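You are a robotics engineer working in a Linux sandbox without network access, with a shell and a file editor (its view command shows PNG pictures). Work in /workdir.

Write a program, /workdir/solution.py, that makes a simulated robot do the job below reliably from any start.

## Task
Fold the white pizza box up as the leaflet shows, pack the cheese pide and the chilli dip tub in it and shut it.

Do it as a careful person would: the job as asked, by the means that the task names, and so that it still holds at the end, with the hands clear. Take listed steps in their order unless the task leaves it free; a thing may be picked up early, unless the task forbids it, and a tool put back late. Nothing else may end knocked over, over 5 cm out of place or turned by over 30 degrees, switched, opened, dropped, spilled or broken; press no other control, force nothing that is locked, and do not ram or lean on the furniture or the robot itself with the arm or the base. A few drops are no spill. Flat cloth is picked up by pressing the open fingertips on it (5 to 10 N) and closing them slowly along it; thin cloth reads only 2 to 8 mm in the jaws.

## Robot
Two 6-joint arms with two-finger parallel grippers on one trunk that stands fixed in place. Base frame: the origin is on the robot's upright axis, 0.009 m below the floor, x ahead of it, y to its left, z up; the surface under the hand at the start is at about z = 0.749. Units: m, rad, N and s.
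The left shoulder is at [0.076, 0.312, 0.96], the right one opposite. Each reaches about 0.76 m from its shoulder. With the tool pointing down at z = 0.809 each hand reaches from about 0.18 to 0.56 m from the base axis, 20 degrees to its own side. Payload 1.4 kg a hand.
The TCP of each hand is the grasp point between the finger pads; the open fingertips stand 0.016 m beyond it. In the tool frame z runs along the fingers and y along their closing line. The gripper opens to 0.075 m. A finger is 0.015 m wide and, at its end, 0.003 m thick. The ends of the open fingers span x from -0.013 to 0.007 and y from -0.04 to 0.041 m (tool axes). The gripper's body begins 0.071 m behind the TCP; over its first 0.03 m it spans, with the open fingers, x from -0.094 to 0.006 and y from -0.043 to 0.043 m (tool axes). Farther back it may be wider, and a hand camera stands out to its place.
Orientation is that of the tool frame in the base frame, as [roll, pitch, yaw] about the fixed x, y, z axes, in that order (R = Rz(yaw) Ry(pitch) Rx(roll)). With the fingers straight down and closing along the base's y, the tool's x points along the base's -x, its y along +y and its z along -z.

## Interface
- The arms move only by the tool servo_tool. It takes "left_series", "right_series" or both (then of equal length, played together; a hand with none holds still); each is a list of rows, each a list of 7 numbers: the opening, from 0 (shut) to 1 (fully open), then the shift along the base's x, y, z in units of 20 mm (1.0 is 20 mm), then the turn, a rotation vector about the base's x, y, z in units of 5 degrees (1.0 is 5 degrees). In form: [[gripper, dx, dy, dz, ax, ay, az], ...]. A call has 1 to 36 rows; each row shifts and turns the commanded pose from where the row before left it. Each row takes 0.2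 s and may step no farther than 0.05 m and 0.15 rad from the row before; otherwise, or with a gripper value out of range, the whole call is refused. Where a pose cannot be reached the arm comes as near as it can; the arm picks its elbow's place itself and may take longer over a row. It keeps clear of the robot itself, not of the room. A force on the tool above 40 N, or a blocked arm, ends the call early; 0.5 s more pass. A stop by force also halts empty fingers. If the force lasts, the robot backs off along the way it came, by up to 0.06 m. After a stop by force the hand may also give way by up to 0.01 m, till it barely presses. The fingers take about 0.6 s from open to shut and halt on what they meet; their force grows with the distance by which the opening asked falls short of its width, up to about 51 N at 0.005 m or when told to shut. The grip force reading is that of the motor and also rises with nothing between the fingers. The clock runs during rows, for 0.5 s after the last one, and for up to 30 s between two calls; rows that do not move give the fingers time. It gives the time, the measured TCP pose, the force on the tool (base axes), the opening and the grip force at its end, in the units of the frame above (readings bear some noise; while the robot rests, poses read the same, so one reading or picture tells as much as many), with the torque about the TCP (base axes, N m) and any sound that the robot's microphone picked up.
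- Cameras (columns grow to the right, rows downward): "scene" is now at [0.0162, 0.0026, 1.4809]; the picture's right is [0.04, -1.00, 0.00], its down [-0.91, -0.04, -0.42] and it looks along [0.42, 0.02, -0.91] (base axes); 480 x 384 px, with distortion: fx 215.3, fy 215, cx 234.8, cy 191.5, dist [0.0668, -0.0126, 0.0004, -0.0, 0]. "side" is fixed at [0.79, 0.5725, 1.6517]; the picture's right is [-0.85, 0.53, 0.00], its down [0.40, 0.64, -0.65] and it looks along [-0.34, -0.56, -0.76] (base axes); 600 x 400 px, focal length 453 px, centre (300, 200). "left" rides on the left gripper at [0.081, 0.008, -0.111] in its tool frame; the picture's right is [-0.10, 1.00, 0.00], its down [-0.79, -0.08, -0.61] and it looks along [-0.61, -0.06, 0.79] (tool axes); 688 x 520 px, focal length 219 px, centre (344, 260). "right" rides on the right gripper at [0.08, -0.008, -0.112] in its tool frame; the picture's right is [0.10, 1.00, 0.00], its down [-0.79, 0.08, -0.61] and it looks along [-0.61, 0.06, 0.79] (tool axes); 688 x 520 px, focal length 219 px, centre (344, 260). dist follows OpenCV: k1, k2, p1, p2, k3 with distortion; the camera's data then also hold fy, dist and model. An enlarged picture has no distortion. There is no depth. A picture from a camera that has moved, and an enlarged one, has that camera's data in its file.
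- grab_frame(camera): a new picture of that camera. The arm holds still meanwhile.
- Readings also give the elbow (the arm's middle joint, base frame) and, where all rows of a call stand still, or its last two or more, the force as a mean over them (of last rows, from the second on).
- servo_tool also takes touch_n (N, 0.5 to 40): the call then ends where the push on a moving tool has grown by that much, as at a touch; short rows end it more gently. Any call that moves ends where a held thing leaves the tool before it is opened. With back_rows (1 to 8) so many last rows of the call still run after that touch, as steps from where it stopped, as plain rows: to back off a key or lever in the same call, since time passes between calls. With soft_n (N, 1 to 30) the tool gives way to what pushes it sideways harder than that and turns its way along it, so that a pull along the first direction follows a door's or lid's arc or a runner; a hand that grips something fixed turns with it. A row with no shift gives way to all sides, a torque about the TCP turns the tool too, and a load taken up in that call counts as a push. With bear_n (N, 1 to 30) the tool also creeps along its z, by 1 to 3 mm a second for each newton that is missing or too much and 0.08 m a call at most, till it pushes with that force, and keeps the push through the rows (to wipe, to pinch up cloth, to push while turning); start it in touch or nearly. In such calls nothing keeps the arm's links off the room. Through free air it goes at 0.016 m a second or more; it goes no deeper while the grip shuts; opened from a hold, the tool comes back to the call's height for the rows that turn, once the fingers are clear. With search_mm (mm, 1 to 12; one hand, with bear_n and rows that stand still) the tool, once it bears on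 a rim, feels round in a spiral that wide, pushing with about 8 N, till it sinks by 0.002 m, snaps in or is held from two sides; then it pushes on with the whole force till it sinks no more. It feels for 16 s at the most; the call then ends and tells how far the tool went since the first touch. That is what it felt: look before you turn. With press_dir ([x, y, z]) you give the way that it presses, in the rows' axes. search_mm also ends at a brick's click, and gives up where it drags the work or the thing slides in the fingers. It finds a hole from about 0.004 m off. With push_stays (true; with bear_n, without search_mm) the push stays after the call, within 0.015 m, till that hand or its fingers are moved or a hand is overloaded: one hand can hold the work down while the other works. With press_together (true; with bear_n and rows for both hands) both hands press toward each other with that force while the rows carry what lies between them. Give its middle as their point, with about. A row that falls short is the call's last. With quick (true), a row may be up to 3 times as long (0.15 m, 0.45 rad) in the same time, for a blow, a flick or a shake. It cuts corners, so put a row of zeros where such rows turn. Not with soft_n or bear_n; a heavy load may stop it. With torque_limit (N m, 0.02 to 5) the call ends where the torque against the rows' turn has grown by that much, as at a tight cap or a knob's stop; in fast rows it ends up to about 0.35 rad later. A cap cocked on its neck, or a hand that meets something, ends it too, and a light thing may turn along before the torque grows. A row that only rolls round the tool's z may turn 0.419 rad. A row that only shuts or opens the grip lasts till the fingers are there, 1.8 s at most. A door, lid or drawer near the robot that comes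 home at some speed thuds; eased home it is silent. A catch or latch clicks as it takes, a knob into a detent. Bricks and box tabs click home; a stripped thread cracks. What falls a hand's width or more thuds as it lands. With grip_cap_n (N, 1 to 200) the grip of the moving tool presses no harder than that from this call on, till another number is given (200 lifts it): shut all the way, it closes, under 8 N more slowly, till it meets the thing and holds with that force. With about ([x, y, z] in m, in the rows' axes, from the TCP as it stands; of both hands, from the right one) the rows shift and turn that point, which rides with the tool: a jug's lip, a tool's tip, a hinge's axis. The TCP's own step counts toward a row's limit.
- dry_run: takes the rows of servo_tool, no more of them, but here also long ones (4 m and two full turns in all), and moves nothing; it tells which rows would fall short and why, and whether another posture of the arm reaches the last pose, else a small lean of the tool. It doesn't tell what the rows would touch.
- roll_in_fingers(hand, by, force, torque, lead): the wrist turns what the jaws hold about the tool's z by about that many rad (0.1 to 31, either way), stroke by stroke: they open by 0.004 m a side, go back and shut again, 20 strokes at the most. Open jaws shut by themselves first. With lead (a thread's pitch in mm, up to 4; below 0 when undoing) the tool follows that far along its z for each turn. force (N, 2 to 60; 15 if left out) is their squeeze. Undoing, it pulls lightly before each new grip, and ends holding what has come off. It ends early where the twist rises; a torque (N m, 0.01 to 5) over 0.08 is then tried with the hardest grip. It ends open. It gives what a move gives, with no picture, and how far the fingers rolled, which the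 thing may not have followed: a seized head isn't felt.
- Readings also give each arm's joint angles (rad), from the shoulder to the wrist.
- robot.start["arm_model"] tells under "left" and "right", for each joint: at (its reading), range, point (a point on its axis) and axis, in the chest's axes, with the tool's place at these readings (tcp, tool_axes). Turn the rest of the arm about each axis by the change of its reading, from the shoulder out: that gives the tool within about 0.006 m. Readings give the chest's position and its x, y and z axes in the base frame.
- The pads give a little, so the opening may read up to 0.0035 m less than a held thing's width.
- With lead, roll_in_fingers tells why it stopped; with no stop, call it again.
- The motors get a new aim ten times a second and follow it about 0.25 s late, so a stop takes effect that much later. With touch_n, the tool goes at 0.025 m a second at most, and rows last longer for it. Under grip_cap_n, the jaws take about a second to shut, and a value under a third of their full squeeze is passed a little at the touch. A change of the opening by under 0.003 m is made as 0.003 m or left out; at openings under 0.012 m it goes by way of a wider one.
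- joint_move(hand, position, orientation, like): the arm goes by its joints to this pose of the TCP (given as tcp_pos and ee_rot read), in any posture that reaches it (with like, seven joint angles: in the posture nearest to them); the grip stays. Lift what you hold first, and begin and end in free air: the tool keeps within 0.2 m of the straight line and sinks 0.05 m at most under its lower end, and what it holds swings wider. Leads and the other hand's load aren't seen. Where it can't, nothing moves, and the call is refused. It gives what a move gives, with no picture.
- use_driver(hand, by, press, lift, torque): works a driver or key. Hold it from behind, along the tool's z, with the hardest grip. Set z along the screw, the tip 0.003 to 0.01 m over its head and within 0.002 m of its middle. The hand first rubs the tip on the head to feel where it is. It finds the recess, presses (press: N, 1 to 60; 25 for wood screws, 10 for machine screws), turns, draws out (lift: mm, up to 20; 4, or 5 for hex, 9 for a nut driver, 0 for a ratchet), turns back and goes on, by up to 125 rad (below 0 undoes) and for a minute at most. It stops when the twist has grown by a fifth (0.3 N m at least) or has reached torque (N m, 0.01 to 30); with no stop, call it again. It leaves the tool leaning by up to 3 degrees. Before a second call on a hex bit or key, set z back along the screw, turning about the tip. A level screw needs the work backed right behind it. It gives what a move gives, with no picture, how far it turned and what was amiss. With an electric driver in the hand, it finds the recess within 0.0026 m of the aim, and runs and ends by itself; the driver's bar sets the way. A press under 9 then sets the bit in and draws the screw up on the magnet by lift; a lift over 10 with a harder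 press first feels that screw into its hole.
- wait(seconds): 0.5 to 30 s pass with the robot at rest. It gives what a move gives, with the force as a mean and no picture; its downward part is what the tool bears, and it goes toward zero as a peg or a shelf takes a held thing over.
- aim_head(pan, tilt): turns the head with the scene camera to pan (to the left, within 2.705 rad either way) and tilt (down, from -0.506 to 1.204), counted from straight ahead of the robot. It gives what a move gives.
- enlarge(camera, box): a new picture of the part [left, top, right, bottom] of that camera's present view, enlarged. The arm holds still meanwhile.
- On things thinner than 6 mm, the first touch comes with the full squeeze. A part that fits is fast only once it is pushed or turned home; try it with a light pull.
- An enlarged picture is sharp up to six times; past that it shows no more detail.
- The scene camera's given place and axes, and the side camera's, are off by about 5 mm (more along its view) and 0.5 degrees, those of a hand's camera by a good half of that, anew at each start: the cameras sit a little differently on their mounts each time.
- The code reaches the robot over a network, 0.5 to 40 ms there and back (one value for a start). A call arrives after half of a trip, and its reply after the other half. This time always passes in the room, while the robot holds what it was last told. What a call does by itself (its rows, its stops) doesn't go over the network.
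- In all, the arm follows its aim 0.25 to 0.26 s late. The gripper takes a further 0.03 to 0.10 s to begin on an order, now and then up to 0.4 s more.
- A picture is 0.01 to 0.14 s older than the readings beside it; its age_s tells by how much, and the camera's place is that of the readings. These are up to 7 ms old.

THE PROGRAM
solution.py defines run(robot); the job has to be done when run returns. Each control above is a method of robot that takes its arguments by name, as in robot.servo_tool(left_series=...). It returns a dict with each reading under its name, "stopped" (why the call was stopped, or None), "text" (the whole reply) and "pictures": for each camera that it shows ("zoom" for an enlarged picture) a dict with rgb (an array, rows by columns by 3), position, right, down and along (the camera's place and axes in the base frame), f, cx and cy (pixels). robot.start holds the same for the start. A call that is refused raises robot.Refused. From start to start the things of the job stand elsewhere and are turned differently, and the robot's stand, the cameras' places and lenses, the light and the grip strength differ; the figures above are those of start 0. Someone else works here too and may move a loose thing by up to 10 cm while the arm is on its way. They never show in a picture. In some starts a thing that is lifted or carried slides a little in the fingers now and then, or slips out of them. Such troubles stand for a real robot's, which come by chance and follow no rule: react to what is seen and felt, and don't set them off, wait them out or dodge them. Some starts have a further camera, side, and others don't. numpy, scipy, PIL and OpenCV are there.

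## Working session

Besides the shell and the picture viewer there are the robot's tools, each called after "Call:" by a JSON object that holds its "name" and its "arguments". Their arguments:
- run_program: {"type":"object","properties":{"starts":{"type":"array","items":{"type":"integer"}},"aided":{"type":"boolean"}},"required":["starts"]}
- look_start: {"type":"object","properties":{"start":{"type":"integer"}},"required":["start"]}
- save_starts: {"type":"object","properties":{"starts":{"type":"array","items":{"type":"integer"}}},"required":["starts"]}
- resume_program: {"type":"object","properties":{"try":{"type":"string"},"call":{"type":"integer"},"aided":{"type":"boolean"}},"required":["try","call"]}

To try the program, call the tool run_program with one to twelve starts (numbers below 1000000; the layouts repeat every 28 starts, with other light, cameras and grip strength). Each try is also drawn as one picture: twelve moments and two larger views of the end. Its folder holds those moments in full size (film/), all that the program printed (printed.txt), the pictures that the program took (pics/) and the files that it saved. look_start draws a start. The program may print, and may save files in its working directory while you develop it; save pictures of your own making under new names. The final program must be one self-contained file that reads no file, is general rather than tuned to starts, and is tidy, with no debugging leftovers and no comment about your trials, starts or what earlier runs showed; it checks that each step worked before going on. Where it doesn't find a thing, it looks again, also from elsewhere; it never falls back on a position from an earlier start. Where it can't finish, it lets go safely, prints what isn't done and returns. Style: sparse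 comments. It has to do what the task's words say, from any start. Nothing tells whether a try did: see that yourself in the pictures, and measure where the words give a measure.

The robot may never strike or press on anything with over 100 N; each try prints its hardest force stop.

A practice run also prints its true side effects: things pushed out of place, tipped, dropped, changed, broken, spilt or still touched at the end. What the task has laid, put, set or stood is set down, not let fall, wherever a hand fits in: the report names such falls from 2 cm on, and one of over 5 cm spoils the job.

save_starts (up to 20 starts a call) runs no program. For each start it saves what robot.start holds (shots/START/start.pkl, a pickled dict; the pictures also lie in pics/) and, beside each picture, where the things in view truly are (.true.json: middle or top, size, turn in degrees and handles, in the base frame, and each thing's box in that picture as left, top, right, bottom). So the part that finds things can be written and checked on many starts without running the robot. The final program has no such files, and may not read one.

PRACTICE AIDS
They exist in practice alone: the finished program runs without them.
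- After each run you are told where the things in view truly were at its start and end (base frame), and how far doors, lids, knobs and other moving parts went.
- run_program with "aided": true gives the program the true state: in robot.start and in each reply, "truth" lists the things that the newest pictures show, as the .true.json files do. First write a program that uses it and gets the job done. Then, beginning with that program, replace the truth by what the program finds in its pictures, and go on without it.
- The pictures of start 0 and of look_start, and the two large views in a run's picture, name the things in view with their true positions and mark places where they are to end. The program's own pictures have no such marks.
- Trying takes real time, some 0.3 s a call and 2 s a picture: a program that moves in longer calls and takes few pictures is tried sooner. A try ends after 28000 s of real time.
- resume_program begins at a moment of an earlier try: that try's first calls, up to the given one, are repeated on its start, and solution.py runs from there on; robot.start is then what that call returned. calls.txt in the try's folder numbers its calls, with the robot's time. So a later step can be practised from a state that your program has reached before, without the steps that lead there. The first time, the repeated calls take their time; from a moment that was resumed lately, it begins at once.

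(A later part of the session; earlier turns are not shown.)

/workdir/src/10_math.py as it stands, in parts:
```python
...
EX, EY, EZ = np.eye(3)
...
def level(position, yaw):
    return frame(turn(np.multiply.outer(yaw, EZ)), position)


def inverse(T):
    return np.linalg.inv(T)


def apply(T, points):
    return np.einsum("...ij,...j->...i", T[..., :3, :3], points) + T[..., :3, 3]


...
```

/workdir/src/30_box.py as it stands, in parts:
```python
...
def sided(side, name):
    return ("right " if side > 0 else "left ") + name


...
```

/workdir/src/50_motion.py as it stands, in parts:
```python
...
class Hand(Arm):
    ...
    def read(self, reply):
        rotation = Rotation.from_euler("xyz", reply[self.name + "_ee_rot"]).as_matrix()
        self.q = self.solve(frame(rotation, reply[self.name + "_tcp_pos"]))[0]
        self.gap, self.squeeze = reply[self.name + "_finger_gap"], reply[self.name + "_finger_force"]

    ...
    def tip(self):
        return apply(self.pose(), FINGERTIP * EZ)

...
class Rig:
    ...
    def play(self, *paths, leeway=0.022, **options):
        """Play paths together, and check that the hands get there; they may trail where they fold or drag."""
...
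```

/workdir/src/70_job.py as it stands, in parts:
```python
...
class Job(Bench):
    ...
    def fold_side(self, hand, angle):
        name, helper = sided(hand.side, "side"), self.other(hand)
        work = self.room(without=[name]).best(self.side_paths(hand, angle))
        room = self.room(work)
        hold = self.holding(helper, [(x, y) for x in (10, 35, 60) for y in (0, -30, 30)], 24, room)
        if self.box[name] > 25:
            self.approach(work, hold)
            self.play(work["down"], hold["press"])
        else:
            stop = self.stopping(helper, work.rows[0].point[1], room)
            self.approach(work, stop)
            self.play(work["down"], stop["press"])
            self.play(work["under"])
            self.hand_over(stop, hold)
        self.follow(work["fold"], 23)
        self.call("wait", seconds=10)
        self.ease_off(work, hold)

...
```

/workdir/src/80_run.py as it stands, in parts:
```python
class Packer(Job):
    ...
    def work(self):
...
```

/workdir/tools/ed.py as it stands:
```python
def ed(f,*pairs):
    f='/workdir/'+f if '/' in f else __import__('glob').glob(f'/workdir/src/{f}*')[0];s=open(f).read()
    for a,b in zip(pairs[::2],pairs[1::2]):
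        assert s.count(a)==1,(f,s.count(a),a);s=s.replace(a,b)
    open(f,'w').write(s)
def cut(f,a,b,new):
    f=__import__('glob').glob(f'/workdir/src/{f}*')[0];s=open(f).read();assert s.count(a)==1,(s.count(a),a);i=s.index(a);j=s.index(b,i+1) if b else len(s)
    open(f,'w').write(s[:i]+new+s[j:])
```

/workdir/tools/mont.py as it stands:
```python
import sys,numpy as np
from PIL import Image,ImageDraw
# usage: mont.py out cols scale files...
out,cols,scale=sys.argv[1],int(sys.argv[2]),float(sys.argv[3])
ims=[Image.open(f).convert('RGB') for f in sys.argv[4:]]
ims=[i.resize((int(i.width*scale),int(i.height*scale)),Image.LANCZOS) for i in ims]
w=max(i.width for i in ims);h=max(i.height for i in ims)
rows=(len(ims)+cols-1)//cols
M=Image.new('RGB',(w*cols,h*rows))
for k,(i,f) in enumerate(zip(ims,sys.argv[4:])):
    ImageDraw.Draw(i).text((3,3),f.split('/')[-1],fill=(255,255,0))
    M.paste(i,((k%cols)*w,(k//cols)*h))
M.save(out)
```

```bash
cd /workdir && cat dev/dev.py; cat src/60_bench.py
```

```text
import pickle,os,time,traceback,json,glob
np.set_printoptions(precision=3,suppress=True,linewidth=200)
LOG=open('log.txt','w');FINE=open('fine.txt','w')
def log(*a): print(*a,file=LOG,flush=True);print(*a,file=FINE,flush=True)
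TRUE={'front wall':'front','wall top':'rim','inner wall':'inner','back wall':'back','right lid wing':'right wing','left lid wing':'left wing','lid flap':'flap'}
def short(n): return ''.join(w[0] for w in n.split()).upper().replace('E','') if ' ' in n else n
class Spy:
    def __init__(s,robot): s.robot=robot;s.start=robot.start;s.Refused=robot.Refused;s.n=0;s.T={};s.note(s.start)
    def note(s,r):
        s.fresh=set()
        if 'time_s' in r: s.r=r
        if 'zoom' in r.get('pictures',{}): s.zoom=r['pictures']['zoom']
        for t in r.get('truth') or []:
            n=t['name'].replace('white pizza box ','');s.T[TRUE.get(n,n)]=t;s.fresh.add(TRUE.get(n,n))
    def __getattr__(s,n):
        def f(**k):
            s.n+=1;r=getattr(s.robot,n)(**k);s.note(r)
            extra=[l for l in r['text'].split('\n') if l and not l.startswith(('left_','right_','chest','head','time_s','left joints allow','right joints allow','stops so'))]
            if extra and n=='servo_tool': log('   !!',s.n,' | '.join(extra)[:260])
            return r
        return f
def state(job):
    T=job.robot.T;b=T.get('white pizza box')
    if not b: return ''
    was=job.__dict__.setdefault('shown',{});a=''
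    for n in NAMES:
        if n in T and abs(T[n]['now']-was.get(n,0))>1.9: was[n]=T[n]['now'];a+=f" {short(n)}={T[n]['now']:.0f}"
    p=np.r_[np.array(b['centre'])*1000,b['yaw'],b['tilt']]
    if abs(p-was.setdefault('box',p)).max()>1.9: a+=f" box+{(p-was['box']).round().astype(int)}";was['box']=p
    return a
def trace(job,paths,i=None):
    out=[]
    for p in paths:
        h=p.hand;r=p.rows[-1 if i is None else min(i,len(p.rows)-1)];M=p.origin[:3,:3]*[p.side,1,1]
        at=(apply(h.pose(),[MM*r.edge,-p.side*p.finger*h.gap/2,FINGERTIP])-p.origin[:3,3])@M/MM
        I=lambda v:' '.join(str(int(x)) for x in np.round(v))
        out.append(f"{h.name[0]}.{r.part} ({I(at)}) e({I(at-r.point)}) F({I(h.force()@M)})"+(f" g{h.gap*1000:.0f}" if abs(h.gap/MM-r.gap)>1 else ''))
    if i is None: log('    ',*out,state(job))
    else:
        keep=dict(job.__dict__.get('shown',{}));print('       ',i,*out,state(job),file=FINE);job.shown=keep
def compare(job,fit,view):
    T=job.robot.T;b=fit.box;t=T.get('white pizza box')
    log('   look',job.robot.n,f"{fit.count}/{len(b.outline(view.eye)[0])}",(b.centre[:2]*1000).round(),round(deg(b.yaw)),((b.centre-t['centre'])[:2]*1000).round() if t else '',*[f"{short(n)}={b[n]:.0f}"+(f"/{T[n]['now']:.0f}"+'?'*(n not in job.robot.fresh) if n in T else '') for n in NAMES if b[n]>10 or T.get(n,{}).get('now',0)>5])
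def found(job,thing):
    t=job.robot.T.get({'tub':'chilli dip tub','pide':'cheese pide'}[thing.name]);P=job.places[thing]
    log('   found',thing.name,(P[:2,3]*1000).round(),round(deg(bearing(P[:3,0]))),*(((P[:2,3]-t['centre'][:2])*1000).round(),t['yaw'],t['tilt']) if t else '')
def keep_look(job,box,ranges):
    pickle.dump((job.robot.zoom,job.correction,job.gains,box.pose,box.angles,ranges,{k:v for k,v in job.robot.T.items()},job.robot.fresh),open(f'look{job.robot.n}.pkl','wb'))
def pack(job):
    d={k:v for k,v in job.__dict__.items() if k not in('robot','hands','left','right')}
    d['places']={k.name:v for k,v in job.places.items()}
    for k,v in d.items():
        if isinstance(v,(Box,View,Plan)): d[k]=('obj',type(v).__name__,v.__dict__)
    return d,[h.__dict__ for h in job.hands],job.robot.n,job.robot.r['time_s']
def unpack(robot,f):
    d,H,n,_=pickle.load(open(f,'rb'));job=Packer.__new__(Packer);job.robot=robot;robot.n=n;job.clicks=0
    def make(c,dd): o=object.__new__(globals()[c]);o.__dict__.update(dd);return o
    for k,v in d.items(): setattr(job,k,make(*v[1:]) if isinstance(v,tuple) and len(v)==3 and isinstance(v[0],str) else v)
    job.places={dict(tub=TUB,pide=PIDE)[k]:v for k,v in d['places'].items()} if 'places' in d else {TUB:level(d['tub']-.032*EZ,0.)}
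    job.left,job.right=job.hands=[make('Hand',h) for h in H];return job
def checkpoint(job,tag):
    pickle.dump(pack(job),open(f'cp{job.robot.n}_{job.robot.r["time_s"]:.0f}.pkl','wb'));log('== CP',job.robot.n,tag,'t',round(job.robot.r['time_s']),'real',round(time.time()-T0))
T0=time.time()
def oops():
    import sys;e=sys.exc_info()[1];log('ERROR',repr(e),[(f.name,f.lineno) for f in traceback.extract_tb(e.__traceback__)[2:]])
def run(robot):
    robot=Spy(robot);t=robot.start['time_s']
    if t>1:
        f=glob.glob(f'/workdir/runs/{FROM}_*.pkl')[0];log('resume',f);job=unpack(robot,f)
    else: job=Packer(robot)
    try: script(job,t>1)
    except Exception: oops()
def snap(job,*hands):
    for h in hands: job.robot.grab_frame(camera=getattr(h,'name',h))
TRIED=[]
def numbered(paths):
    TRIED.clear()
    for i,p in enumerate(paths): p.number=i;TRIED.append(p);yield p
def why(room,touching,n=6):
    for p in TRIED[::max(1,len(TRIED)//n)|1]:
        rows=p.rows[::-2];q,push,g,m=p.pick(rows).solve();c,r,h=p.hand.balls(q,g);b=np.maximum(c-p.hand.shoulder-mm(90,0,-75),0);big=9*(h<=touching)
        D=dict(things=room.tree.query(c)[0]-r-.002+big,table=c[...,2]-room.table-r-.002+big,plate=np.hypot(b[...,0],b[...,2])-r-.016)
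        if room.arms: D['arm']=np.min([t.query(c)[0]-r-s-.024 for t,s in room.arms],0)
        w=lambda d:np.unravel_index(d.argmin(),d.shape)
        log('  why',p.number,p.hand.name,*(['reach',round(m.min(),2),rows[m.argmin()].part,q[m.argmin()].round(2)] if m.min()<.1 else []),*[f"{k} {d.min()*1000:.0f} {rows[w(d)[0]].part} h{h[w(d)[1]]*1000:.0f}" for k,d in D.items() if d.min()<.004])
def from_step(job,first,last=None):
    """run work() from the step with this name (nth=..) on"""
    orig=job.achieve;st={'on':False}
    def ach(task,*a,**k):
        st["on"]|=task.endswith(first)
        if st['on'] and last and last in task: raise Failed('stop here')
        if st['on']: orig(task,*a,**k)
    Packer.achieve_=Packer.achieve;orig=job.achieve_;Packer.achieve=lambda s,*a,**k:ach(*a,**k);job.work()
def by_rows(job,*parts):
    old=Packer.play
    def play(s,*paths,**k):
        if paths[0].rows[0].part in parts:
            for i in range(max(len(p.rows) for p in paths)): old(s,*[p.pick([p.rows[min(i,len(p.rows)-1)]]) for p in paths],**k)
        else: old(s,*paths,**k)
    Packer.play=play
Thing = namedtuple("Thing", "name find foot height size grip")
TUB = Thing("tub", find_tub, 0.0, 0.032, (0.025, 0.025), 8)
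PIDE = Thing("pide", find_pide, 0.005, 0.017, (0.095, 0.027), 4.5)
BLANK_MIDDLE = mm(0, 54, 0)


class Bench(Rig):
    """Keeps track of the things on the table."""

    def __init__(self, robot):
        super().__init__(robot)
        self.table = self.left.shoulder[2] - 0.22
        self.correction, self.gains = np.eye(4), (1, 1, 1)
        self.box = self.wide = None
        self.places = {}
        self.clutter = np.zeros((1, 3))

    def room(self, *paths, without=(), extra=()):
        points = [self.clutter, *extra]
        if self.box and "base" not in without:
            points.append(self.box.cloud(without))
        for thing, pose in self.places.items():
            if thing.name not in without:
                points.append(apply(pose, heading(np.arange(0, 6.2, 0.15)) * (*thing.size, 0) + thing.height * EZ))
        return Room(self.table, np.vstack(points), [sweep(path) for path in paths])

    def scene(self):
        self.wide = View(self.robot.grab_frame(camera="scene")["pictures"]["scene"], self.correction, self.gains)
        return self.wide

    def close_up(self, points, border=12):
        pixels = self.wide.project(points)
        size = self.wide.white.shape[::-1]
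        corners = np.clip([pixels.min(0) - border, pixels.max(0) + border], 0, size).astype(int)
        reply = self.robot.enlarge(camera="scene", box=corners.ravel().tolist())
        return View(reply["pictures"]["zoom"], self.correction, self.gains)

    def hand_view(self, hand):
        self.call("wait", seconds=0.5)
        view = View(self.robot.grab_frame(camera=hand.name)["pictures"][hand.name], gains=hand.gains)
        view.pose = hand.true_pose(hand.q) @ hand.mount @ twist(hand.errors[16:])
        return view

    def first_look(self):
        """Find the flat blank, which then serves as the gauge for the table and the head's camera."""
        self.park(self.room())
        for pan in (0, 0.3, -0.3):
            self.call("aim_head", pan=pan, tilt=1.1)
            view = self.scene()
            fit = fit_box(view, find_blank(view, self.table), [0.02] * 3 + [0, 0, 0.1], reaches=(4, 3, 2, 2))
            if fit.count > 220:
                break
        else:
            raise Failed("the flat box is not in sight")
        self.gains = white_balance(view, fit.box)
        seen = fit_box(self.close_up(fit.box.cloud()), fit.box, [0.01] * 3 + [0.008, 0.008, 0.03]).box
        self.box = Box(level(seen.centre, seen.yaw))
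        self.correction = self.box.pose @ inverse(seen.pose)
        self.table = self.box.centre[2]

    def look(self, **ranges):
        """With the hands away, find the box again, and the angles of the panels named."""
        self.park(self.room())
        box, fits = self.box, []
        for span in (0, 0.07, 0.14):
            if span:
                box = best_move(self.scene(), self.box, slides(self.box, span, 23), 0.008)
            view = self.close_up(np.r_[box.cloud(), box.folded({name: ends[0] for name, ends in ranges.items()}).cloud()])
            fits.append(find_box(view, box, ranges))
            keep_look(self, box, ranges)  #dev
            if fits[-1].share > 0.62:
                break
        fit = max(fits, key=lambda fit: fit.share)
        if fit.share < 0.42:
            raise Failed("the box is not in sight")
        self.box = fit.box
        compare(self, fit, view)  #dev
        return self.box

    def spot(self, thing, view, near):
        """The pose of a thing's foot, if the view shows it near a point."""
        foot = np.r_[near[:2], self.table + thing.foot]
        pose = thing.find(Plan(view, foot + thing.height * EZ, 0.12 + thing.size[0], 0.0015))
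        return None if pose is None else pose @ level(-thing.height * EZ, 0.0)

    def search(self, thing):
        """Sightings of a thing: from the head, and then from the hands, held over the table."""
        top = self.table + thing.foot + thing.height
        plan = whole_table(self.scene(), top)
        for _ in range(4):
            guess = thing.find(plan)
            if guess is not None:
                yield self.spot(thing, self.close_up(apply(guess, 0.13 * heading(np.arange(8.0)))), guess[:3, 3])
                plan.rgb[norm(plan.points - guess[:3, 3], axis=-1) < 0.015] = 0
        for (x, y), hand in product(((330, 380), (300, 520), (100, 400)), self.hands):
            room, origin = self.room(), level(top * EZ, rad(-90))
            self.travel(room, room.best(Path(hand, origin).to((x, y, 210), attitude(0, 0, back), OPEN) for back in (0, 15, 30)))
            view, below = self.hand_view(hand), hand.tip()
            self.park(room)
            yield self.spot(thing, view, below)

    def locate(self, thing):
        self.park(self.room())
        for pose in self.search(thing):
            if pose is not None:
                self.places[thing] = pose
                found(self, thing)  #dev
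                return pose
        raise Failed("the %s is not in sight" % thing.name)

    def survey(self):
        """Map the free table and what stands on it, but for the box and the tub."""
        tub, view = apply(self.locate(TUB), TUB.height / 2 * EZ), self.wide
        self.plan = plan = whole_table(view, self.table)
        flat = plan.points.reshape(-1, 3)
        card = np.isfinite(self.box.depths(view.eye, flat).min(0)).reshape(plan.green.shape)
        free = (plan.green > 0.5) | (plan.distance_to(card) < 0.012)
        free |= norm(np.cross(unit(plan.points - view.eye), tub - view.eye), axis=-1) < 0.042
        free = cv2.medianBlur(free.astype(np.uint8), 5)
        labels = cv2.connectedComponents(free)[1]
        cloth = (labels == plan.at(labels, self.box.centre)) & (plan.distance_to(plan.green > 0.5) < -0.005)
        hull = cv2.convexHull(cv2.findNonZero(cloth.astype(np.uint8)))
        self.overhang = plan.distance_to(cv2.fillConvexPoly(0 * free, hull, 1) > 0)
        taken = (free == 0) & (self.overhang < -0.025) & (plan.points[..., 0] > 0.2)
        self.space = plan.distance_to(taken)
        self.clutter = np.r_[[np.zeros(3)], plan.points[taken] + np.outer(np.where(self.space[taken] < -0.02, 0.028, 0.007), EZ)]

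    def sight(self, hand):
        """Tell if a hand's camera finds the box in its place, and learn from that how the arm truly stands."""
        view = self.hand_view(hand)
        known = len(hand.sightings) > 5
        loose = [name for name in NAMES if carries("back", name) and self.box["back"] > 3]
        guess = best_move(view, self.box, slides(self.box, 0.06, 13) if known else camera_turns(view, 7), 0.008)
        near = fit_box(view, self.box, [0.005] * 3 + [0.02] * 3, loose, (6, 4, 3, 2, 2))
        far = fit_box(view, guess, [0.02] * 3 + [0.1] * 3, loose, (12, 8, 5, 3, 2, 2))
        fit = far if far.count > (1.25 if known else 1) * near.count else near
        moved = norm(apply(self.box.pose @ inverse(fit.box.pose), hand.tip()) - hand.tip())
        log("    sight", hand.name, near.count, far.count, round(moved * 1000, 1))  #dev
        if fit.count < 80 or moved > (0.008 if known else 0.04):
            return fit.count >= 60 and moved < 0.014
        if not hand.sightings:
            hand.gains = white_balance(view, fit.box)
        doubt = fit.doubt + np.diag([0.0004] * 3 + [0.002] * 3) ** 2
        hand.sightings.append((hand.q, hand.mount, inverse(view.pose) @ fit.box.pose,
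                               self.box.pose, np.linalg.cholesky(inverse(doubt)).T))
        hand.calibrate()
        return True

    def calibrate(self):
        stances = [((90, -40, 110), 0, 0, 10), ((150, -40, 70), 0, 45, 0), ((130, -90, 60), 0, 10, 25),
                   ((40, -90, 70), 90, 0, 0), ((90, -20, 90), 90, 25, 15), ((120, 0, 70), 140, 10, 10),
                   ((20, -40, 60), 45, 15, 10), ((60, -30, 70), -45, 10, 20), ((130, -60, 60), -20, 0, 0),
                   ((90, 30, 130), 30, 30, 35)]
        for hand in self.hands:
            if len(hand.sightings) > 6:
                continue
            middle = np.clip(apply(self.box.pose, BLANK_MIDDLE), [0.42, -0.06, 0], [0.44, 0.06, 1])
            for point, spin, out, back in stances:
                room = self.room()
                self.travel(room, room.best(Path(hand, level(middle, rad(-90))).to(point, attitude(spin, out + a, back + b), OPEN)
                                            for a, b in ((0, 0), (10, 10), (0, -15), (20, 20), (20, -20), (-20, 0))))
                self.sight(hand)
            self.park(self.room())
            if len(hand.sightings) <= 6:
                hand.sightings = []
                raise Failed("the %s hand's camera does not find the box" % hand.name)
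```

```bash
cd /workdir && python3 - <<'E'
exec(open('tools/ed.py').read())
ed('70','''            self.play(work["down"], stop["press"])
            self.play(work["under"])
''','''            self.play(work["down"], stop["press"])
            if self.box[sided(helper.side, "side")] > 25:
                slack = np.clip(abs(apply(inverse(self.box.pose), helper.tip())[0]) - 0.125, 0, 0.008)
                work.origin = self.box.pose @ level(helper.side * slack * EX, 0.0)
            self.play(work["under"])
''')
E
tools/seg 083_41 'CP.*pack the tub'; ls runs/083_start41/pics | tail -6; sed -n '/^def find_lid/,$p' src/40_vision.py | head -70; sed -n '/def closing_paths/,$p' src/70_job.py
```

```text
== CP 447 pack the tub t 1014 real 1285
 plan right 22 #1
 plan left 13 #1
 sight left 255 259 1.3
 r.fold (47 -25 107) e(2 -7 -3) F(0 -1 -2) lid=60 box+[2 2 0 2 0]
 l.tuck (53 -65 40) e(3 3 1) F(-1 -1 -1) g10 r.tuck (43 -18 107) e(-2 6 7) F(-1 -2 -4) lid=68 flap=102 box+[ 2 0 1 -3 0]
 l.lower (51 -70 38) e(1 -2 -1) F(0 0 2) g11 r.lower (44 -28 91) e(-1 4 8) F(-1 -1 -4) lid=74 flap=95 box+[-4 1 -1 1 0]
 l.enter (49 -69 39) e(-1 -1 0) F(1 -2 4) g12 r.enter (44 -29 83) e(-1 6 9) F(-2 -1 -5) lid=78 flap=97
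 l.shut (49 -69 39) e(-1 -1 0) F(0 0 1) g12 r.shut (44 -34 67) e(-1 3 3) F(0 -1 -3) lid=84
 l.leave (89 -92 72) e(-1 3 -3) F(1 -3 5) flap=91
 r.press (49 -38 44) e(4 0 -1) F(-1 0 -9) lid=94 flap=86
 shut 1.0
 dark 6
== CP 463 shut the box t 1063 real 1355
501_zoom.json
501_zoom.png
504_left.json
504_left.png
517_zoom.json
517_zoom.png
def find_lid(view, box):
    """The box with its lid open at angles that aren't known."""
    box = best_move(view, box, slides(box, 0.04, 17), 0.004, ["back"])
    box = fit_box(view, box, [0.01, 0.01, 0, 0, 0, 0.05], skip=["back"]).box
    boxes = [box.folded({"back": back, "lid": slope - back, "flap": flap})
             for back, slope, flap in product((35, 43, 51), range(40, 126, 4), range(10, 100, 16))]
    boxes.sort(key=lambda box: -support(view, box, "back"))
    fits = (fit_box(view, box, [0] * 6, ("lid", "flap"), (6, 4, 2, 2)).box for box in boxes[:12])
    return max(fits, key=lambda box: support(view, box, "back"))


def find_shut(view, box):
    """The box as a shut block, and how much of that block's outline stands out against the table."""
    corners = mm(*product((-123, 123), (-73, 73), (0, 49)))
    hull = corners[cv2.convexHull(np.float32(view.project(apply(box.pose, corners))), returnPoints=False).ravel()]
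    rim = np.linspace(hull, np.roll(hull, 1, axis=0), 16).reshape(-1, 3)
    pose = box.pose
    for span, blur in ((0.04, 0.01), (0.008, 0.003), (0, 0.007)):
        poses = slides(Box(pose), span, 17) @ pose
        inner, outer = (view.at(view.green, apply(poses[:, None], rim + s * unit(rim - rim.mean(0)))) for s in (-blur, blur))
        scores = (outer - inner).mean(1)
        pose = poses[scores.argmax()] if span else pose
    return Box(pose, box.angles).folded({"back": 88, "lid": 92, "flap": 88}), scores.max()


def lies_flat(view, box):
    """Tell if the box's top is evenly lit; a lid that stands ajar shows its flap as a dark band."""
    x, y = np.meshgrid(np.arange(-100, 101, 5), np.arange(-66, 60))
    light = np.median(view.at(view.rgb, apply(box.pose, MM * np.stack([x, y, 0 * x + 48], -1))).max(-1), axis=1)
    log("    dark", (light < 0.82 * np.median(light)).sum())  #dev
    return (light < 0.82 * np.median(light)).sum() < 11


    def closing_paths(self, hand):
        """The fingers get behind the lid from the side and ride on it as it comes down."""
        now = min(self.box["back"] + self.box["lid"], 118)
        for spin, tilt in product((0, 30), (0, 7, 14, 22, 30)):
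            def ride(slope, part, push=2.5, off=0):
                back = np.interp(slope, (now - 20, now, 122), (self.box["back"] - 15, self.box["back"], 90))
                spot = np.interp(slope, (95, 130), (85, 45)) + off, np.interp(slope, (50, 95, 130), (185, 205, 226)), 0
                normal = turn(EX * rad(slope))[:, 2]
                point = on_panel({"back": back, "lid": slope - back}, "lid", spot) - normal * np.interp(slope, (80, 130), (20, 3))
                leans = np.interp(slope, (90, 140), (55, 40)), np.interp(slope, (70, 110, 150), (tilt, tilt - 20, 0))
                path.to(point, attitude(spin, *leans), 0, force=push * normal, part=part, speed=60)

            path = Path(hand, self.box.pose)
            ride(now - 8, "start", 0, 70)
            ride(now - 8, "down", 0)
            for part, slopes in (("fold", arc(now, 147)), ("tuck", [153]), ("lower", arc(157, 163, 1)), ("enter", [166, 168]),
                                 ("shut", [170, 173]), ("press", [176, 180])):
                for slope in slopes:
                    ride(slope, part, np.interp(slope, (now, 120), (0, 2.6)))
            ride(183, "press", 9)
            yield path.to(force=(0, 0, 0), part="leave").to(path.rows[-1].point + (20, 0, 60))

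    def tuck_paths(self, hand):
        """Pinch the front wall's top, and rock the hand so that its inner finger guides the flap in behind that wall."""
        for back, out, x in product((32, 28, 24), (15, 24, 6), (25, 50)):
            path = Path(hand, self.box.pose).to((x, -70, 75), attitude(90, out, back), 32, edge=6)
            path.to((x, -67, 37), part="down", speed=40).to(gap=0, part="grip", speed=30).to().to()
            path.to((x, -68, 39), attitude(90, out, 0), part="tuck", speed=25).to()
            for lean, tilt in ((out + 22, 3), (out, 7), (out + 22, 10), (out, 14)):
                path.to(rotation=attitude(90, lean, tilt), part="lower", speed=40)
            path.to(rotation=attitude(90, out + 22, 20), part="enter", speed=40)
            path.to(rotation=attitude(90, out, 26), part="shut", speed=40)
            yield path.to(gap=22, part="leave").to().to().to((x, -78, 60), speed=30).to((x + 40, -95, 75))

    def shut(self):
        work = self.room(without=["back"]).best(self.closing_paths(self.right))
        tuck = self.room(work, without=["base"]).best(self.tuck_paths(self.left))
        self.approach(tuck, work)
        self.play(tuck["down"], work["down"])
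        self.play(tuck["grip"], grip_cap_n=8)
        self.play(work["fold"])
        for part in ("tuck", "lower", "enter", "shut"):
            self.play(tuck[part], work[part])
        self.play(tuck["leave"])
        self.play(work["press"])
        self.call("wait", seconds=8)
        self.play(work["leave"])
```

View /workdir/runs/083_start41/film.png

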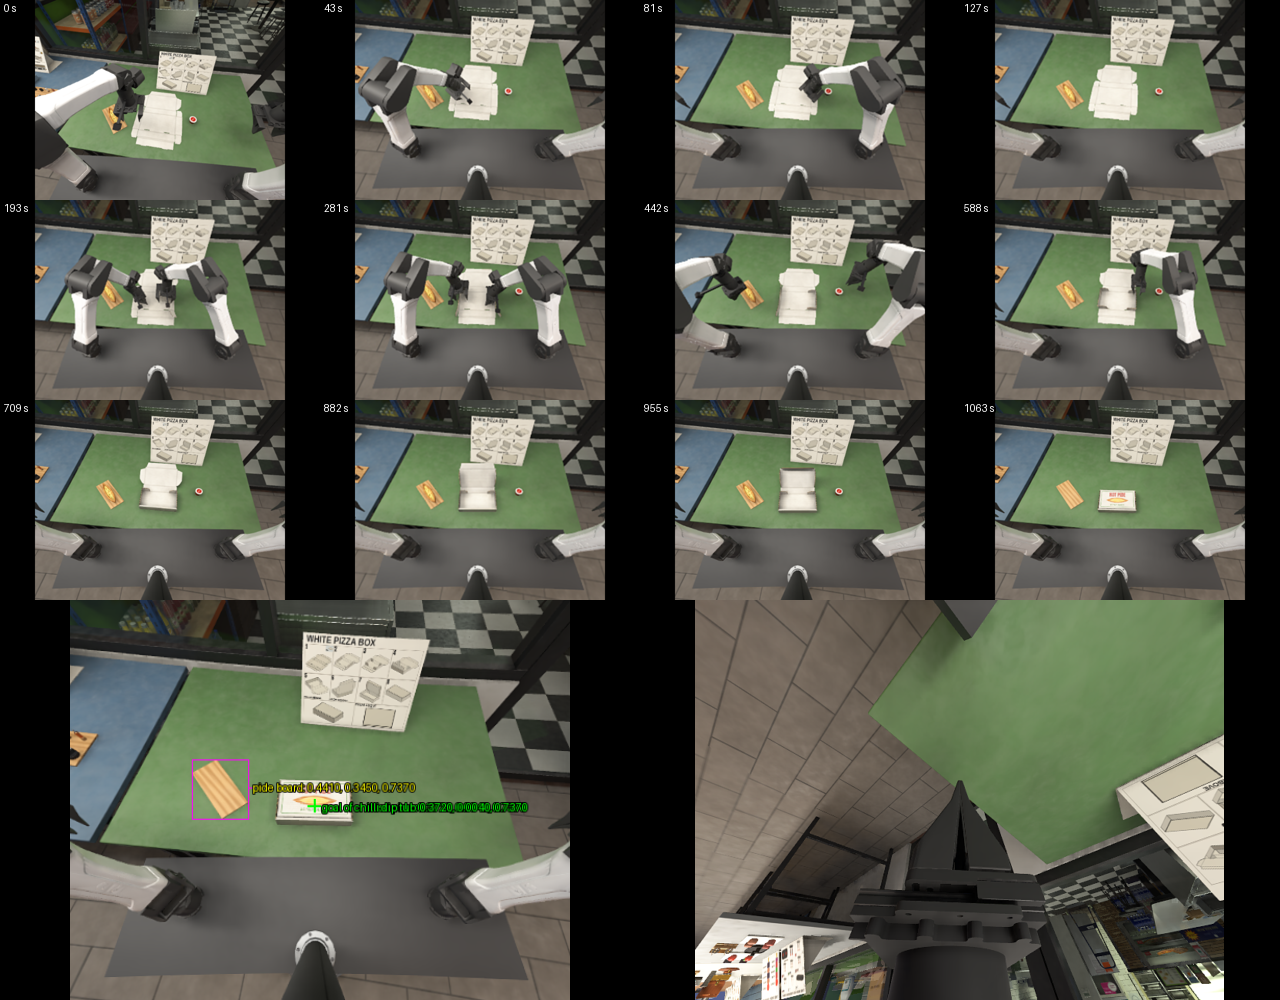

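```bash
cd /workdir && cat runs/083_start41/printed.txt | head -20; ls runs/083_start41 runs/083_start41/film | tr '\n' ' ' | cut -c1-1500; python3 tools/mont.py pics/m0.png 2 1 runs/083_start41/pics/517_zoom.png $(ls runs/083_start39/pics/*zoom.png | tail -1); grep -n "back=" runs/083_start41/log.txt | tail -3 | cut -c1-200;  grep -n "back=" runs/083_start39/log.txt | tail -3| cut -c1-200
```

```text
runs/083_start41: calls.txt cp127_215.pkl cp170_289.pkl cp195_366.pkl cp219_436.pkl cp232_477.pkl cp268_582.pkl cp279_616.pkl cp316_674.pkl cp327_708.pkl cp338_728.pkl cp349_766.pkl cp366_818.pkl cp385_882.pkl cp402_932.pkl cp413_954.pkl cp430_984.pkl cp447_1014.pkl cp463_1063.pkl cp4_7.pkl cp66_106.pkl cp89_144.pkl film film.png fine.txt log.txt look127.pkl look170.pkl look182.pkl look195.pkl look207.pkl look219.pkl look232.pkl look244.pkl look256.pkl look268.pkl look279.pkl look316.pkl look327.pkl look338.pkl look349.pkl look366.pkl look385.pkl look402.pkl look413.pkl look414.pkl look428.pkl look431.pkl look445.pkl look87.pkl pics printed.txt solution.py  runs/083_start41/film: 00_0s.png 01_43s.png 02_81s.png 03_127s.png 04_193s.png 05_281s.png 06_442s.png 07_588s.png 08_709s.png 09_882s.png 10_955s.png 11_1063s.png 
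300:   look 428 232/292 [377.  -1.] -90 [ 8. -3.] front=90/89? rim=90/88? inner=90/91? back=30/35? lid=17/12? flap=80/76? RS=89/90? RF=96/90? RB=93/92? RW=86/88? LS=89/90? LF=91/90? LB=89/89? LW=89/89
303:   look 431 234/292 [377.  -1.] -90 [ 8. -3.] front=90/89? rim=90/88? inner=90/91? back=30/35? lid=17/12? flap=80/76? RS=89/90? RF=96/90? RB=93/92? RW=86/88? LS=89/90? LF=91/90? LB=89/89? LW=89/89
313:   look 445 228/292 [377.  -1.] -90 [ 8. -3.] front=90/89? rim=90/88? inner=90/91? back=30/35? lid=17/12? flap=80/76? RS=89/90? RF=96/90? RB=93/88? RW=86/88? LS=89/90? LF=91/90? LB=89/89? LW=89/89
289:   look 415 320/403 [382.  -5.] -91 [20. -0.] front=90/89? rim=90/86? inner=90/93? back=31/35? lid=17/12? flap=91/76? RS=89/90? RF=96/90? RB=91/85? RW=87/88? LS=89/89? LF=91/90? LB=90/90? LW=90/89
302:     l.leave (89 -92 74) e(-1 3 -1) F(1 -2 4)  back=86 flap=91 box+[ 3  0  0 -1  0]
303:     r.press (48 -36 45) e(3 2 -1) F(0 0 -8)  back=89 lid=94 flap=86
```

View /workdir/pics/m0.png

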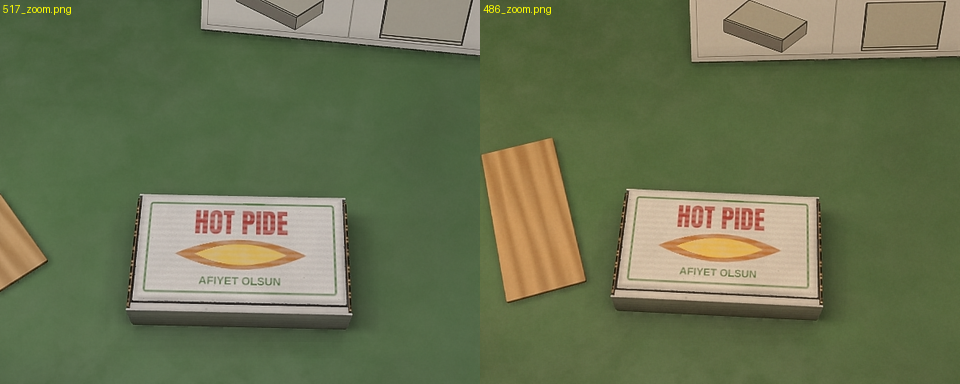

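```bash
cd /workdir && F=fine tools/seg 083_35 'CP.*roll the front' 'CP.*fold the back' zzz 260 | head -50; sed -n '/def tip_paths/,/def roll_paths\|def rolling/p' src/70_job.py | head -60
```

```text
== CP 287 roll the front wall over the ears t 597 real 745
 plan left 3 #0
 sight left 250 246 2.7
 l.grip (123 -34 21) e(1 0 1) F(0 0 -1) g2 box+[-1 2 0 0 -1]
 !! 293 stopped in row 8 (left hand): the held thing left the tool; the commanded pose is now the measured one
 l.fold (121 -75 89) e(-1 9 -13) F(0 0 0) box+[-5 2 0 2 0]
 !! 296 stopped in row 15 (left hand): the force on the tool passed its limit at 40 N (the readings are from after the stop); the commanded pose is now the measured one
ERROR Failed('the arm stopped short: stopped in row 15 (left hand): the force on the tool passed its limit at 40 N (the readings are from after the stop); the commanded pose is now the measured one') [('raise_wall', 1473), ('play', 824), ('send', 813)]
 look 300 293/361 [391. -3.] -88 [ 2. -8.] front=90/89 rim=90/93 inner=90/86 RS=89/90 RF=93/90 RB=92/92 LS=89/92 LF=91/90 LB=91/91
AGAIN fold the back
 plan left 2 #12
 sight left 251 252 2.1
 l.down (122 -32 24) e(0 2 4) F(-1 1 -3) box+[ 6 -12 -1 0 0]
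 l.fold (119 -102 100) e(-3 19 -5) F(-1 -4 -5) g2 back=55 box+[-102 -8 62 0 55]
 l.ease (126 -36 19) e(4 -2 -1) F(-1 0 0) g3 back=24 box+[100 12 -58 1 -54]
 l.leave (124 -35 69) e(2 -1 -1) F(0 0 0) box+[ 0 0 -4 0 -1]
 look 311 268/361 [389. 1.] -87 [ 2. -8.] front=90/89 rim=90/93 inner=90/86 back=23/23 RS=89/90 RF=93/90 RB=92/91 LS=89/91 LF=91/90 LB=91/91
== CP 311 fold the back t 664 real 821
    def tip_paths(self, hand, wall, angle):
        """Hold a side and stand the box on a wall that lies on the table, which folds that wall."""
        box, panel = self.box.seen_from(hand.side), PANELS[wall]
        y, leans = (16, (-20, -12)) if wall == "front" else (-34, (24, 16, 8))
        for goal, shift, lean in product((angle, angle - 6, angle - 12), (0.12, 0.15, 0.17, 0.09), leans):
            grip = box.frame_of("right side") @ frame(turn(EY * np.pi / 2) @ attitude(0, 0, lean), mm(140, y, 1.5))

            def at(a, rise=0):
                R = turn(-panel.axis * rad(a))
                T = frame(R, panel.pivot - R @ panel.pivot - shift * panel.out * np.interp(a, (15, 55, 90), (0, 1, 0.9))) @ grip
                return T[:3, 3] / MM + rise * EZ, T[:3, :3]

            path = Path(hand, self.box.pose).to(*at(0, 50), 36).to(*at(0), part="down")
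            path.to(gap=0, part="grip", speed=30).to()
            for a in arc(0, goal):
                path.to(*at(a), force=(0, 0, -np.interp(a, (0, 20, 55, 75), (0, 2, 2, 7))), part="fold")
            for a in arc(goal, 0):
                path.to(*at(a), force=(0, 0, -np.interp(a, (0, 25), (9, 0))), part="ease")
            yield path.to().to(force=(0, 0, 0)).to(gap=36, part="leave").to().to(*at(0, 50))

    def raise_wall(self, wall, angle):
        paths = (path for pair in zip(*(self.tip_paths(hand, wall, angle) for hand in self.hands)) for path in pair)
        work = self.room(without=["base"]).best(paths, enough=0.002)
        self.approach(work)
        self.play(work["down"])
        self.play(work["grip"], grip_cap_n=50)
        self.play(work["fold"])
        self.call("wait", seconds=8)
        self.play(work["ease"], grip_cap_n=7)
        self.play(work["leave"])

    def bracing(self, hand, room):
        """Hold a side upright, pressing the box onto the table."""
        x = on_panel({"right side": self.box[sided(hand.side, "side")]}, "right side", (140, 0, 1.5))[0]

        def path(y, back):
            way = Path(hand, self.box.pose).to((x, y, 70), attitude(0, 0, back), 36)
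            way.to((x, y, 14), part="press").to((122, y, 4), speed=40).to((121.5, y, 3), gap=0, force=(0, 0, -2), speed=30)
            way.to().to(force=(0, 0, -20))
            return way.to(force=(0, 0, 0), part="leave").to(gap=36).to().to((x, y, 70))

        return room.best((path(*place) for place in ((8, 0), (14, 10), (20, 20))), touching=0.05)

    def roll_paths(self, hand):
```

```bash
cd /workdir && sed -n '/def ease_off/,/def tip_paths/p' src/70_job.py; sed -n '/def roll_paths/,/def closing_paths/p' src/70_job.py
```

```text
    def ease_off(self, work, hold):
        self.play(work["ease"])
        self.play(work["leave"])
        self.play(hold["leave"])

    def ear_paths(self, hand, end, goal):
        """Pinch an ear and turn it about its crease; the paths that get nearest to the goal come first."""
        box, name, way = self.box.seen_from(hand.side), "right %s ear" % end, 1 if end == "back" else -1
        now, paths = box[name], []
        for skew, lean, (y, spin) in product((0, 28, 46), (0, -12, 12, -22), ((107, 0), (114, 180))):
            rotation = turn(EY * np.pi / 2) @ attitude(spin + 90 - 90 * way, 0, -way * lean)

            def at(angle, turned=None, rise=0):
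                T, S = (box.folded({name: a}).frame_of(name) for a in (angle, angle if turned is None else turned))
                R = S[:3, :3] @ rotation
                return apply(T, mm(146, way * y, 1.5)) / MM - rise * R[:, 2], R

            angles = arc(now + skew, goal, 6)
            angles = angles[Path(hand, self.box.pose, rows=[Row("", *at(a), 0, (0, 0, 0), 0) for a in angles]).solve()[3] > 0.12]
            if len(angles) < 2 or abs(angles[0] - now) > 52:
                continue
            first, last = angles[[0, -1]]
            path = Path(hand, self.box.pose).to(*at(now, first, 45), 36).to(*at(now, first), part="down")
            path.to(*at(first), 0, part="grip", speed=30).to()
            for a in arc(first, last, 14):
                path.to(*at(a), part="fold")
            for a in arc(last, max(rest_after(last) + 5, first), 14):
                path.to(*at(a), part="ease")
            rest = min(a, rest_after(last) + 8)
            path.to(*at(rest, a), 26, speed=30).to().to(*at(rest, a, 45), part="leave")
            paths.append((abs(goal - last) // 10, path))
        return [path for _, path in sorted(paths, key=lambda pair: pair[0])]

    def fold_ear(self, hand, end, angle):
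        room = self.room(without=[sided(hand.side, end + " ear")])
        work = room.best(self.ear_paths(hand, end, angle), touching=0.04, enough=0.003)
        hold = self.holding(self.other(hand), [(x, y) for x in (30, 55, 80) for y in (0, -20, 20)], 16, self.room(work))
        self.approach(work, hold)
        self.play(work["down"], hold["press"])
        self.play(work["grip"], grip_cap_n=40)
        self.play(work["fold"])
        self.call("wait", seconds=6)
        self.ease_off(work, hold)

    def tip_paths(self, hand, wall, angle):
    def roll_paths(self, hand):
        """Roll the inner wall over the ears, and squeeze it upright."""
        for x, out, back in product((20, 45, 67), (28, 36, 18), (0, -15, -28)):
            path = Path(hand, self.box.pose, finger=1)
            first = (tip_up_again if self.box["rim"] else tip_up)(path, self.box["front"], x, out, back)
            for bend in arc(first, 140, 9):
                spot = roll_point(x, np.interp(bend, (60, 90), (91, 89.5)), bend)
                gap = min(bend - 20, spot[1] + np.interp(bend, (100, 118), (86, 75)))
                lean = np.interp(bend, (60, 95), (0, 9))
                path.to(spot, attitude(90, out, lean), gap, 7 * turn(EX * rad(2 - bend))[:, 1], part="fold")
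            path.to((x, -46, 20), attitude(90, out), 28, (0, -3, -3), part="squeeze", speed=40)
            path.to((x, -46, 10), force=(0, -1, -8), speed=20).to((x, -46, 12), force=(0, 0, -1))
            path.to((x, -62, 15), gap=13, speed=15).to((x, -64, 15), gap=0).to().to()
            path.to((x, -64, 10), force=(0, 0, -8), part="seat")
            path.to(force=(0, 0, 0), part="ease").to(gap=16).to().to(gap=28).to()
            yield path.to((x, -65, 70), part="leave")

    def roll_front(self):
        work = self.room(without=["front"]).best(p for pair in zip(*map(self.roll_paths, self.hands)) for p in pair)
        helper = self.other(work.hand)
        hold = self.bracing(helper, self.room(work))
        push = self.pushing(helper, [(x, -65, 49) for x in (55, 70, 85)], 26, self.room(work["seat"], without=["base"]))
        self.approach(work, hold)
        self.play(work["down"], hold["press"], grip_cap_n=40)
        self.play(work["tip"])
        self.follow(work["fold"], 16)
        self.box = self.box.folded({"front": 90, "rim": 90, "inner": 90, "left side": 89, "right side": 89})
        self.play(work["squeeze"], grip_cap_n=50)
        self.clamp(work.hand, 0.0105)
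        self.play(work["seat"], grip_cap_n=8)
        self.hand_over(hold, push, work["seat"])
        self.ease_off(work, push)
        for hand, force in ((work.hand, 27), (helper, 30)):
            if self.clicks < 2 and self.front_stands():
                self.press_down(hand, (40, -65, 49), force)

    def front_stands(self):
        standing = self.look(front=(20, 93))["front"] > 75
        self.box = self.box.folded({"front": 90} if standing else {n: min(self.box[n], 58) for n in ("rim", "inner")})
        return standing

    def pushing(self, hand, points, force, room):
        """Press on one of these points of the box with shut fingers."""
        def path(back, point, out, spin):
            way = Path(hand, self.box.pose).to(np.add(point, (0, 0, 40)), attitude(spin, out, back), 0)
            way.to(np.add(point, (0, 0, 5)), part="press").to(point, speed=15).to(force=(0, 0, -force)).to()
            return way.to(force=(0, 0, 0), part="leave").to(np.add(point, (0, 0, 40)))

        return room.best(path(*way) for way in product((0, -10, -20), points, (0, 12, 24, 34), (0, 20, -20, 45)))

    def press_down(self, hand, point, force):
        work = self.pushing(hand, [point], force, self.room(without=["base"]))
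        self.approach(work)
        self.play(work["press"])
        self.play(work["leave"])

    def shift_paths(self, hand, goal):
        move = inverse(self.box.pose) @ goal
        for x, out in product((0, 40), (15, 30)):
            point = apply(move, mm(hand.side * x, -68, 28)) / MM * [hand.side, 1, 1]
            path = Path(hand, self.box.pose).to((x, -68, 70), attitude(90, out), 36).to((x, -68, 28), part="down")
            path.to(gap=0, part="grip").to().to()
            path.to(point, attitude(90, out, 0, hand.side * deg(bearing(move[:3, 0]))), part="slide", speed=50).to()
            yield path.to(gap=30, part="leave").to().to(point + 45 * EZ)

    def shift_box(self, leeway=1):
        """Slide the box by its front wall to where both hands reach the lid."""
        self.survey()
        x, y, yaw = np.array(list(product(np.arange(0.32, 0.42, 0.005), np.arange(-0.16, 0.08, 0.01), range(-12, 13, 3)))).T
        poses = level(np.c_[x, y, 0 * x + self.table], rad(yaw - 90))
        front = apply(poses[:, None], mm((-123, -73, 0), (123, -73, 0)))
        outline = apply(poses[:, None] @ inverse(self.box.pose), self.box.cloud()[::7])
        cost = ((x - 0.372) / 0.015) ** 2 + (y / 0.04) ** 2 + (yaw / 6) ** 2
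        cost += (np.maximum(self.plan.at(self.overhang, front).max(-1) + 0.008, 0) / 0.003) ** 2
        cost += (np.maximum(0.035 - self.plan.at(self.space, outline).min(-1), 0) / 0.005) ** 2
        goal = poses[cost.argmin()]
        log("  shift to", goal[:2, 3], deg(bearing(goal[:3, 0])))  #dev
        if (abs(difference(goal, self.box.pose)[[0, 1, 5]]) < leeway * np.array([0.009, 0.02, 0.07])).all():
            return
        work = self.room(without=["base"]).best(p for pair in zip(*(self.shift_paths(h, goal) for h in self.hands)) for p in pair)
        self.approach(work)
        self.play(work["down"])
        self.play(work["grip"], grip_cap_n=20)
        self.play(work["slide"])
        self.play(work["leave"])
        self.box = Box(goal, self.box.angles)
        self.look()

    def anchoring(self, hand, room):
        """Hold the box by its front wall, out of the lid's way."""
        def path(x, out):
            way = Path(hand, self.box.pose).to((x, -68, 70), attitude(90, out), 30).to((x, -68, 22), part="press", speed=60)
            way.to(gap=0, part="grip", speed=30).to().to(force=(0, 0, -10))
            return way.to(force=(0, 0, 0), part="leave").to(gap=28).to().to().to((x, -68, 62))

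        return room.best((path(x, out) for x, out in ((80, 28), (80, 36), (78, 44), (85, 18))), touching=0.04, part="grip")

    def lift_paths(self, hand):
        """The fingers get under a wing's edge and lift the lid and the back wall by it."""
        now = self.box["back"]
        for y, lean, yaw in product((215, 200, 185), (40, 46, 33), (0, -15, -30)):
            def under(back):
                edge = on_panel({"back": back}, "right wing", (153.7, y, 0))
                return edge - 17 * np.array([np.sin(rad(lean)), -0.5, np.cos(rad(lean))])

            path = Path(hand, self.box.pose).to(under(now - 3) + (35, 0, 50), attitude(-90, lean, 0, yaw), 0, edge=6)
            path.to(under(now - 3) + (28, 0, 0), part="down").to(under(now - 3), speed=40)
            for back in arc(now, 97):
                path.to(under(back), force=2 * turn(EX * rad(back))[:, 2] - EX, part="fold", speed=70)
            for back in arc(90, 36):
                path.to(under(back), force=(back - 36) / 50 * turn(EX * rad(back))[:, 2], part="ease")
            yield path.to(under(36) + (35, 0, 0), part="leave").to(under(36) + (45, 0, 40))

    def lift_back(self):
        work = self.room(without=["back"]).best(path for pair in zip(*map(self.lift_paths, self.hands)) for path in pair)
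        room = self.room(work, extra=[self.box.folded({"back": 91, "lid": 10}).cloud()])
        hold = self.holding(self.other(work.hand), [(x, y) for y in (0, -20) for x in (30, 60)], 18, room)
        self.approach(hold, work)
        self.play(work["down"], hold["press"])
        self.play(work["fold"])
        self.call("wait", seconds=8)
        self.ease_off(work, hold)
        self.box = self.box.folded({"back": 45})

    def steering(self, hand, name, point, slant, skew, stages):
        """Pinch a wing or the flap and take it through stages: part, angles (back, lid, panel, hand's slant), push."""
        box = self.box.seen_from(hand.side)

        def at(back, lid, angle, slant, spin=0, rise=0):
            T, S = (box.folded({"back": back, "lid": lid, name: a}).frame_of(name) for a in (angle, angle + spin))
            R = S[:3, :3] @ in_plane(slant)
            return apply(T, mm(*point, 1.5)) / MM - rise * R[:, 2], R

        state, spin = np.array([box["back"], box["lid"], box[name], slant]), max(skew - box[name], 0)
        path = Path(hand, self.box.pose).to(*at(*state, spin, 45), 48).to(*at(*state, spin), part="down")
        state[2] += spin
        path.to(*at(*state), 0, part="grip", speed=30).to().to().to().to().to().to()
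        for part, goal, push in stages:
            for state in np.linspace(state, goal, 2 + int(abs(goal - state).max() / 8))[1:]:
                path.to(*at(*state), force=-push * turn(EX * rad(state[0] + 0.6 * state[1]))[:, 1], part=part)
        return path.to(gap=36, speed=30).to().to(*at(*state, 0, 50), part="leave")

    def wing_paths(self, hand, angle):
        now = self.box[sided(hand.side, "wing")]
        slants = (80, 68) if self.box["lid"] < 8 else (55, 68, 80)
        for goal, slant, skew, extra in product((angle, angle - 6), slants, (32, 42), (0, 2, 4, 6)):
            first, back, lid = max(now, skew), 62 + extra, 26 + extra / 2
            yield self.steering(hand, "right wing", (141, 210), slant, skew, [
                ("lift", (80, 15, first, 38), 0), ("fold", (85, 25, first, 38), 5), ("fold", (62, 45, first, 38), 6),
                ("fold", (back, lid, first + 30, 38), 0), ("fold", (back, lid, goal, 38), 0),
                ("ease", (47 + 1.5 * extra, LID_REST, rest_after(goal) + 8, 38), 0)])

    def flap_paths(self, angle):
        for (back, lid, goal), skew, slant, hand in product(((20, 12, angle), (14, 12, angle), (14, 12, angle - 8)),
                                                            (36, 46), (25, 35), self.hands):
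            yield self.steering(hand, "flap", (25, 268), slant, skew, [
                ("lift", (42, LID_REST, 60, slant), 0), ("fold", (38, LID_REST, 95, slant), -3),
                ("fold", (back, lid, goal, slant), -6), ("ease", (32, LID_REST, rest_after(goal) + 8, slant), 0)])

    def turn_in(self, name, paths, angle):
        """Fold a wing or the flap with one of these paths while the other hand holds the box."""
        work = self.room(without=["back"]).best(paths, touching=0.03)
        hold = self.anchoring(self.other(work.hand), self.room(work))
        self.approach(hold, work)
        self.play(work["down"], hold["press"])
        self.play(hold["grip"], grip_cap_n=40)
        self.play(work["grip"], grip_cap_n=45 if name == "flap" else 9)
        self.play(work["lift"])
        self.clamp(work.hand, 0.004)
        self.play(work["fold"])
        self.call("wait", seconds=12)
        self.ease_off(work, hold)
        self.box = self.box.folded({"lid": LID_REST, name: rest_after(angle)})

    def fold_wing(self, hand, angle):
        self.turn_in(sided(hand.side, "wing"), self.wing_paths(hand, angle), angle)

    def fold_flap(self, angle):
        self.turn_in("flap", self.flap_paths(angle), angle)

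    def closing_paths(self, hand):
```

```bash
cd /workdir && grep -H '!!' runs/083_start*/log.txt runs/078_start*/log.txt | grep -v 'heard' | sed 's/runs.//;s/.log.txt//;s/; the commanded.*//' | cut -c1-150; grep -c AGAIN runs/083_start*/log.txt | tr '\n' ' '; grep -H AGAIN runs/083_start*/log.txt | sed 's/runs.//;s/.log.txt//'
```

```text
083_start35:   !! 293 stopped in row 8 (left hand): the held thing left the tool
083_start35:   !! 296 stopped in row 15 (left hand): the force on the tool passed its limit at 40 N (the readings are from after the stop)
078_start11:   !! 301 stopped in row 1 (left hand): the held thing left the tool
078_start11:   !! 303 stopped in row 1 (left hand): the held thing left the tool
078_start11:   !! 306 stopped in row 2 (left hand): the held thing left the tool
runs/083_start33/log.txt:1 runs/083_start34/log.txt:2 runs/083_start35/log.txt:3 runs/083_start36/log.txt:2 runs/083_start37/log.txt:4 runs/083_start38/log.txt:2 runs/083_start39/log.txt:2 runs/083_start41/log.txt:4 runs/083_start47/log.txt:2 runs/083_start48/log.txt:1 runs/083_start50/log.txt:2 runs/083_start54/log.txt:2 083_start33:AGAIN fold the left back ear
083_start34:AGAIN fold the right back ear
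083_start34:AGAIN fold the back
083_start35:AGAIN fold the right back ear
083_start35:AGAIN fold the left back ear
083_start35:AGAIN fold the back
083_start36:AGAIN fold the right back ear
083_start36:AGAIN fold the left back ear
083_start37:AGAIN fold the left side
083_start37:AGAIN fold the left side
083_start37:AGAIN fold the left side
083_start37:AGAIN fold the left side
083_start38:AGAIN fold the right back ear
083_start38:AGAIN fold the left back ear
083_start39:AGAIN fold the right front ear
083_start39:AGAIN fold the right back ear
083_start41:AGAIN fold the right front ear
083_start41:AGAIN fold the right back ear
083_start41:AGAIN fold the left back ear
083_start41:AGAIN fold the left back ear
083_start47:AGAIN fold the right back ear
083_start47:AGAIN fold the left back ear
083_start48:AGAIN fold the right back ear
083_start50:AGAIN fold the right back ear
083_start50:AGAIN fold the left back ear
083_start54:AGAIN fold the right back ear
083_start54:AGAIN fold the left back ear
```

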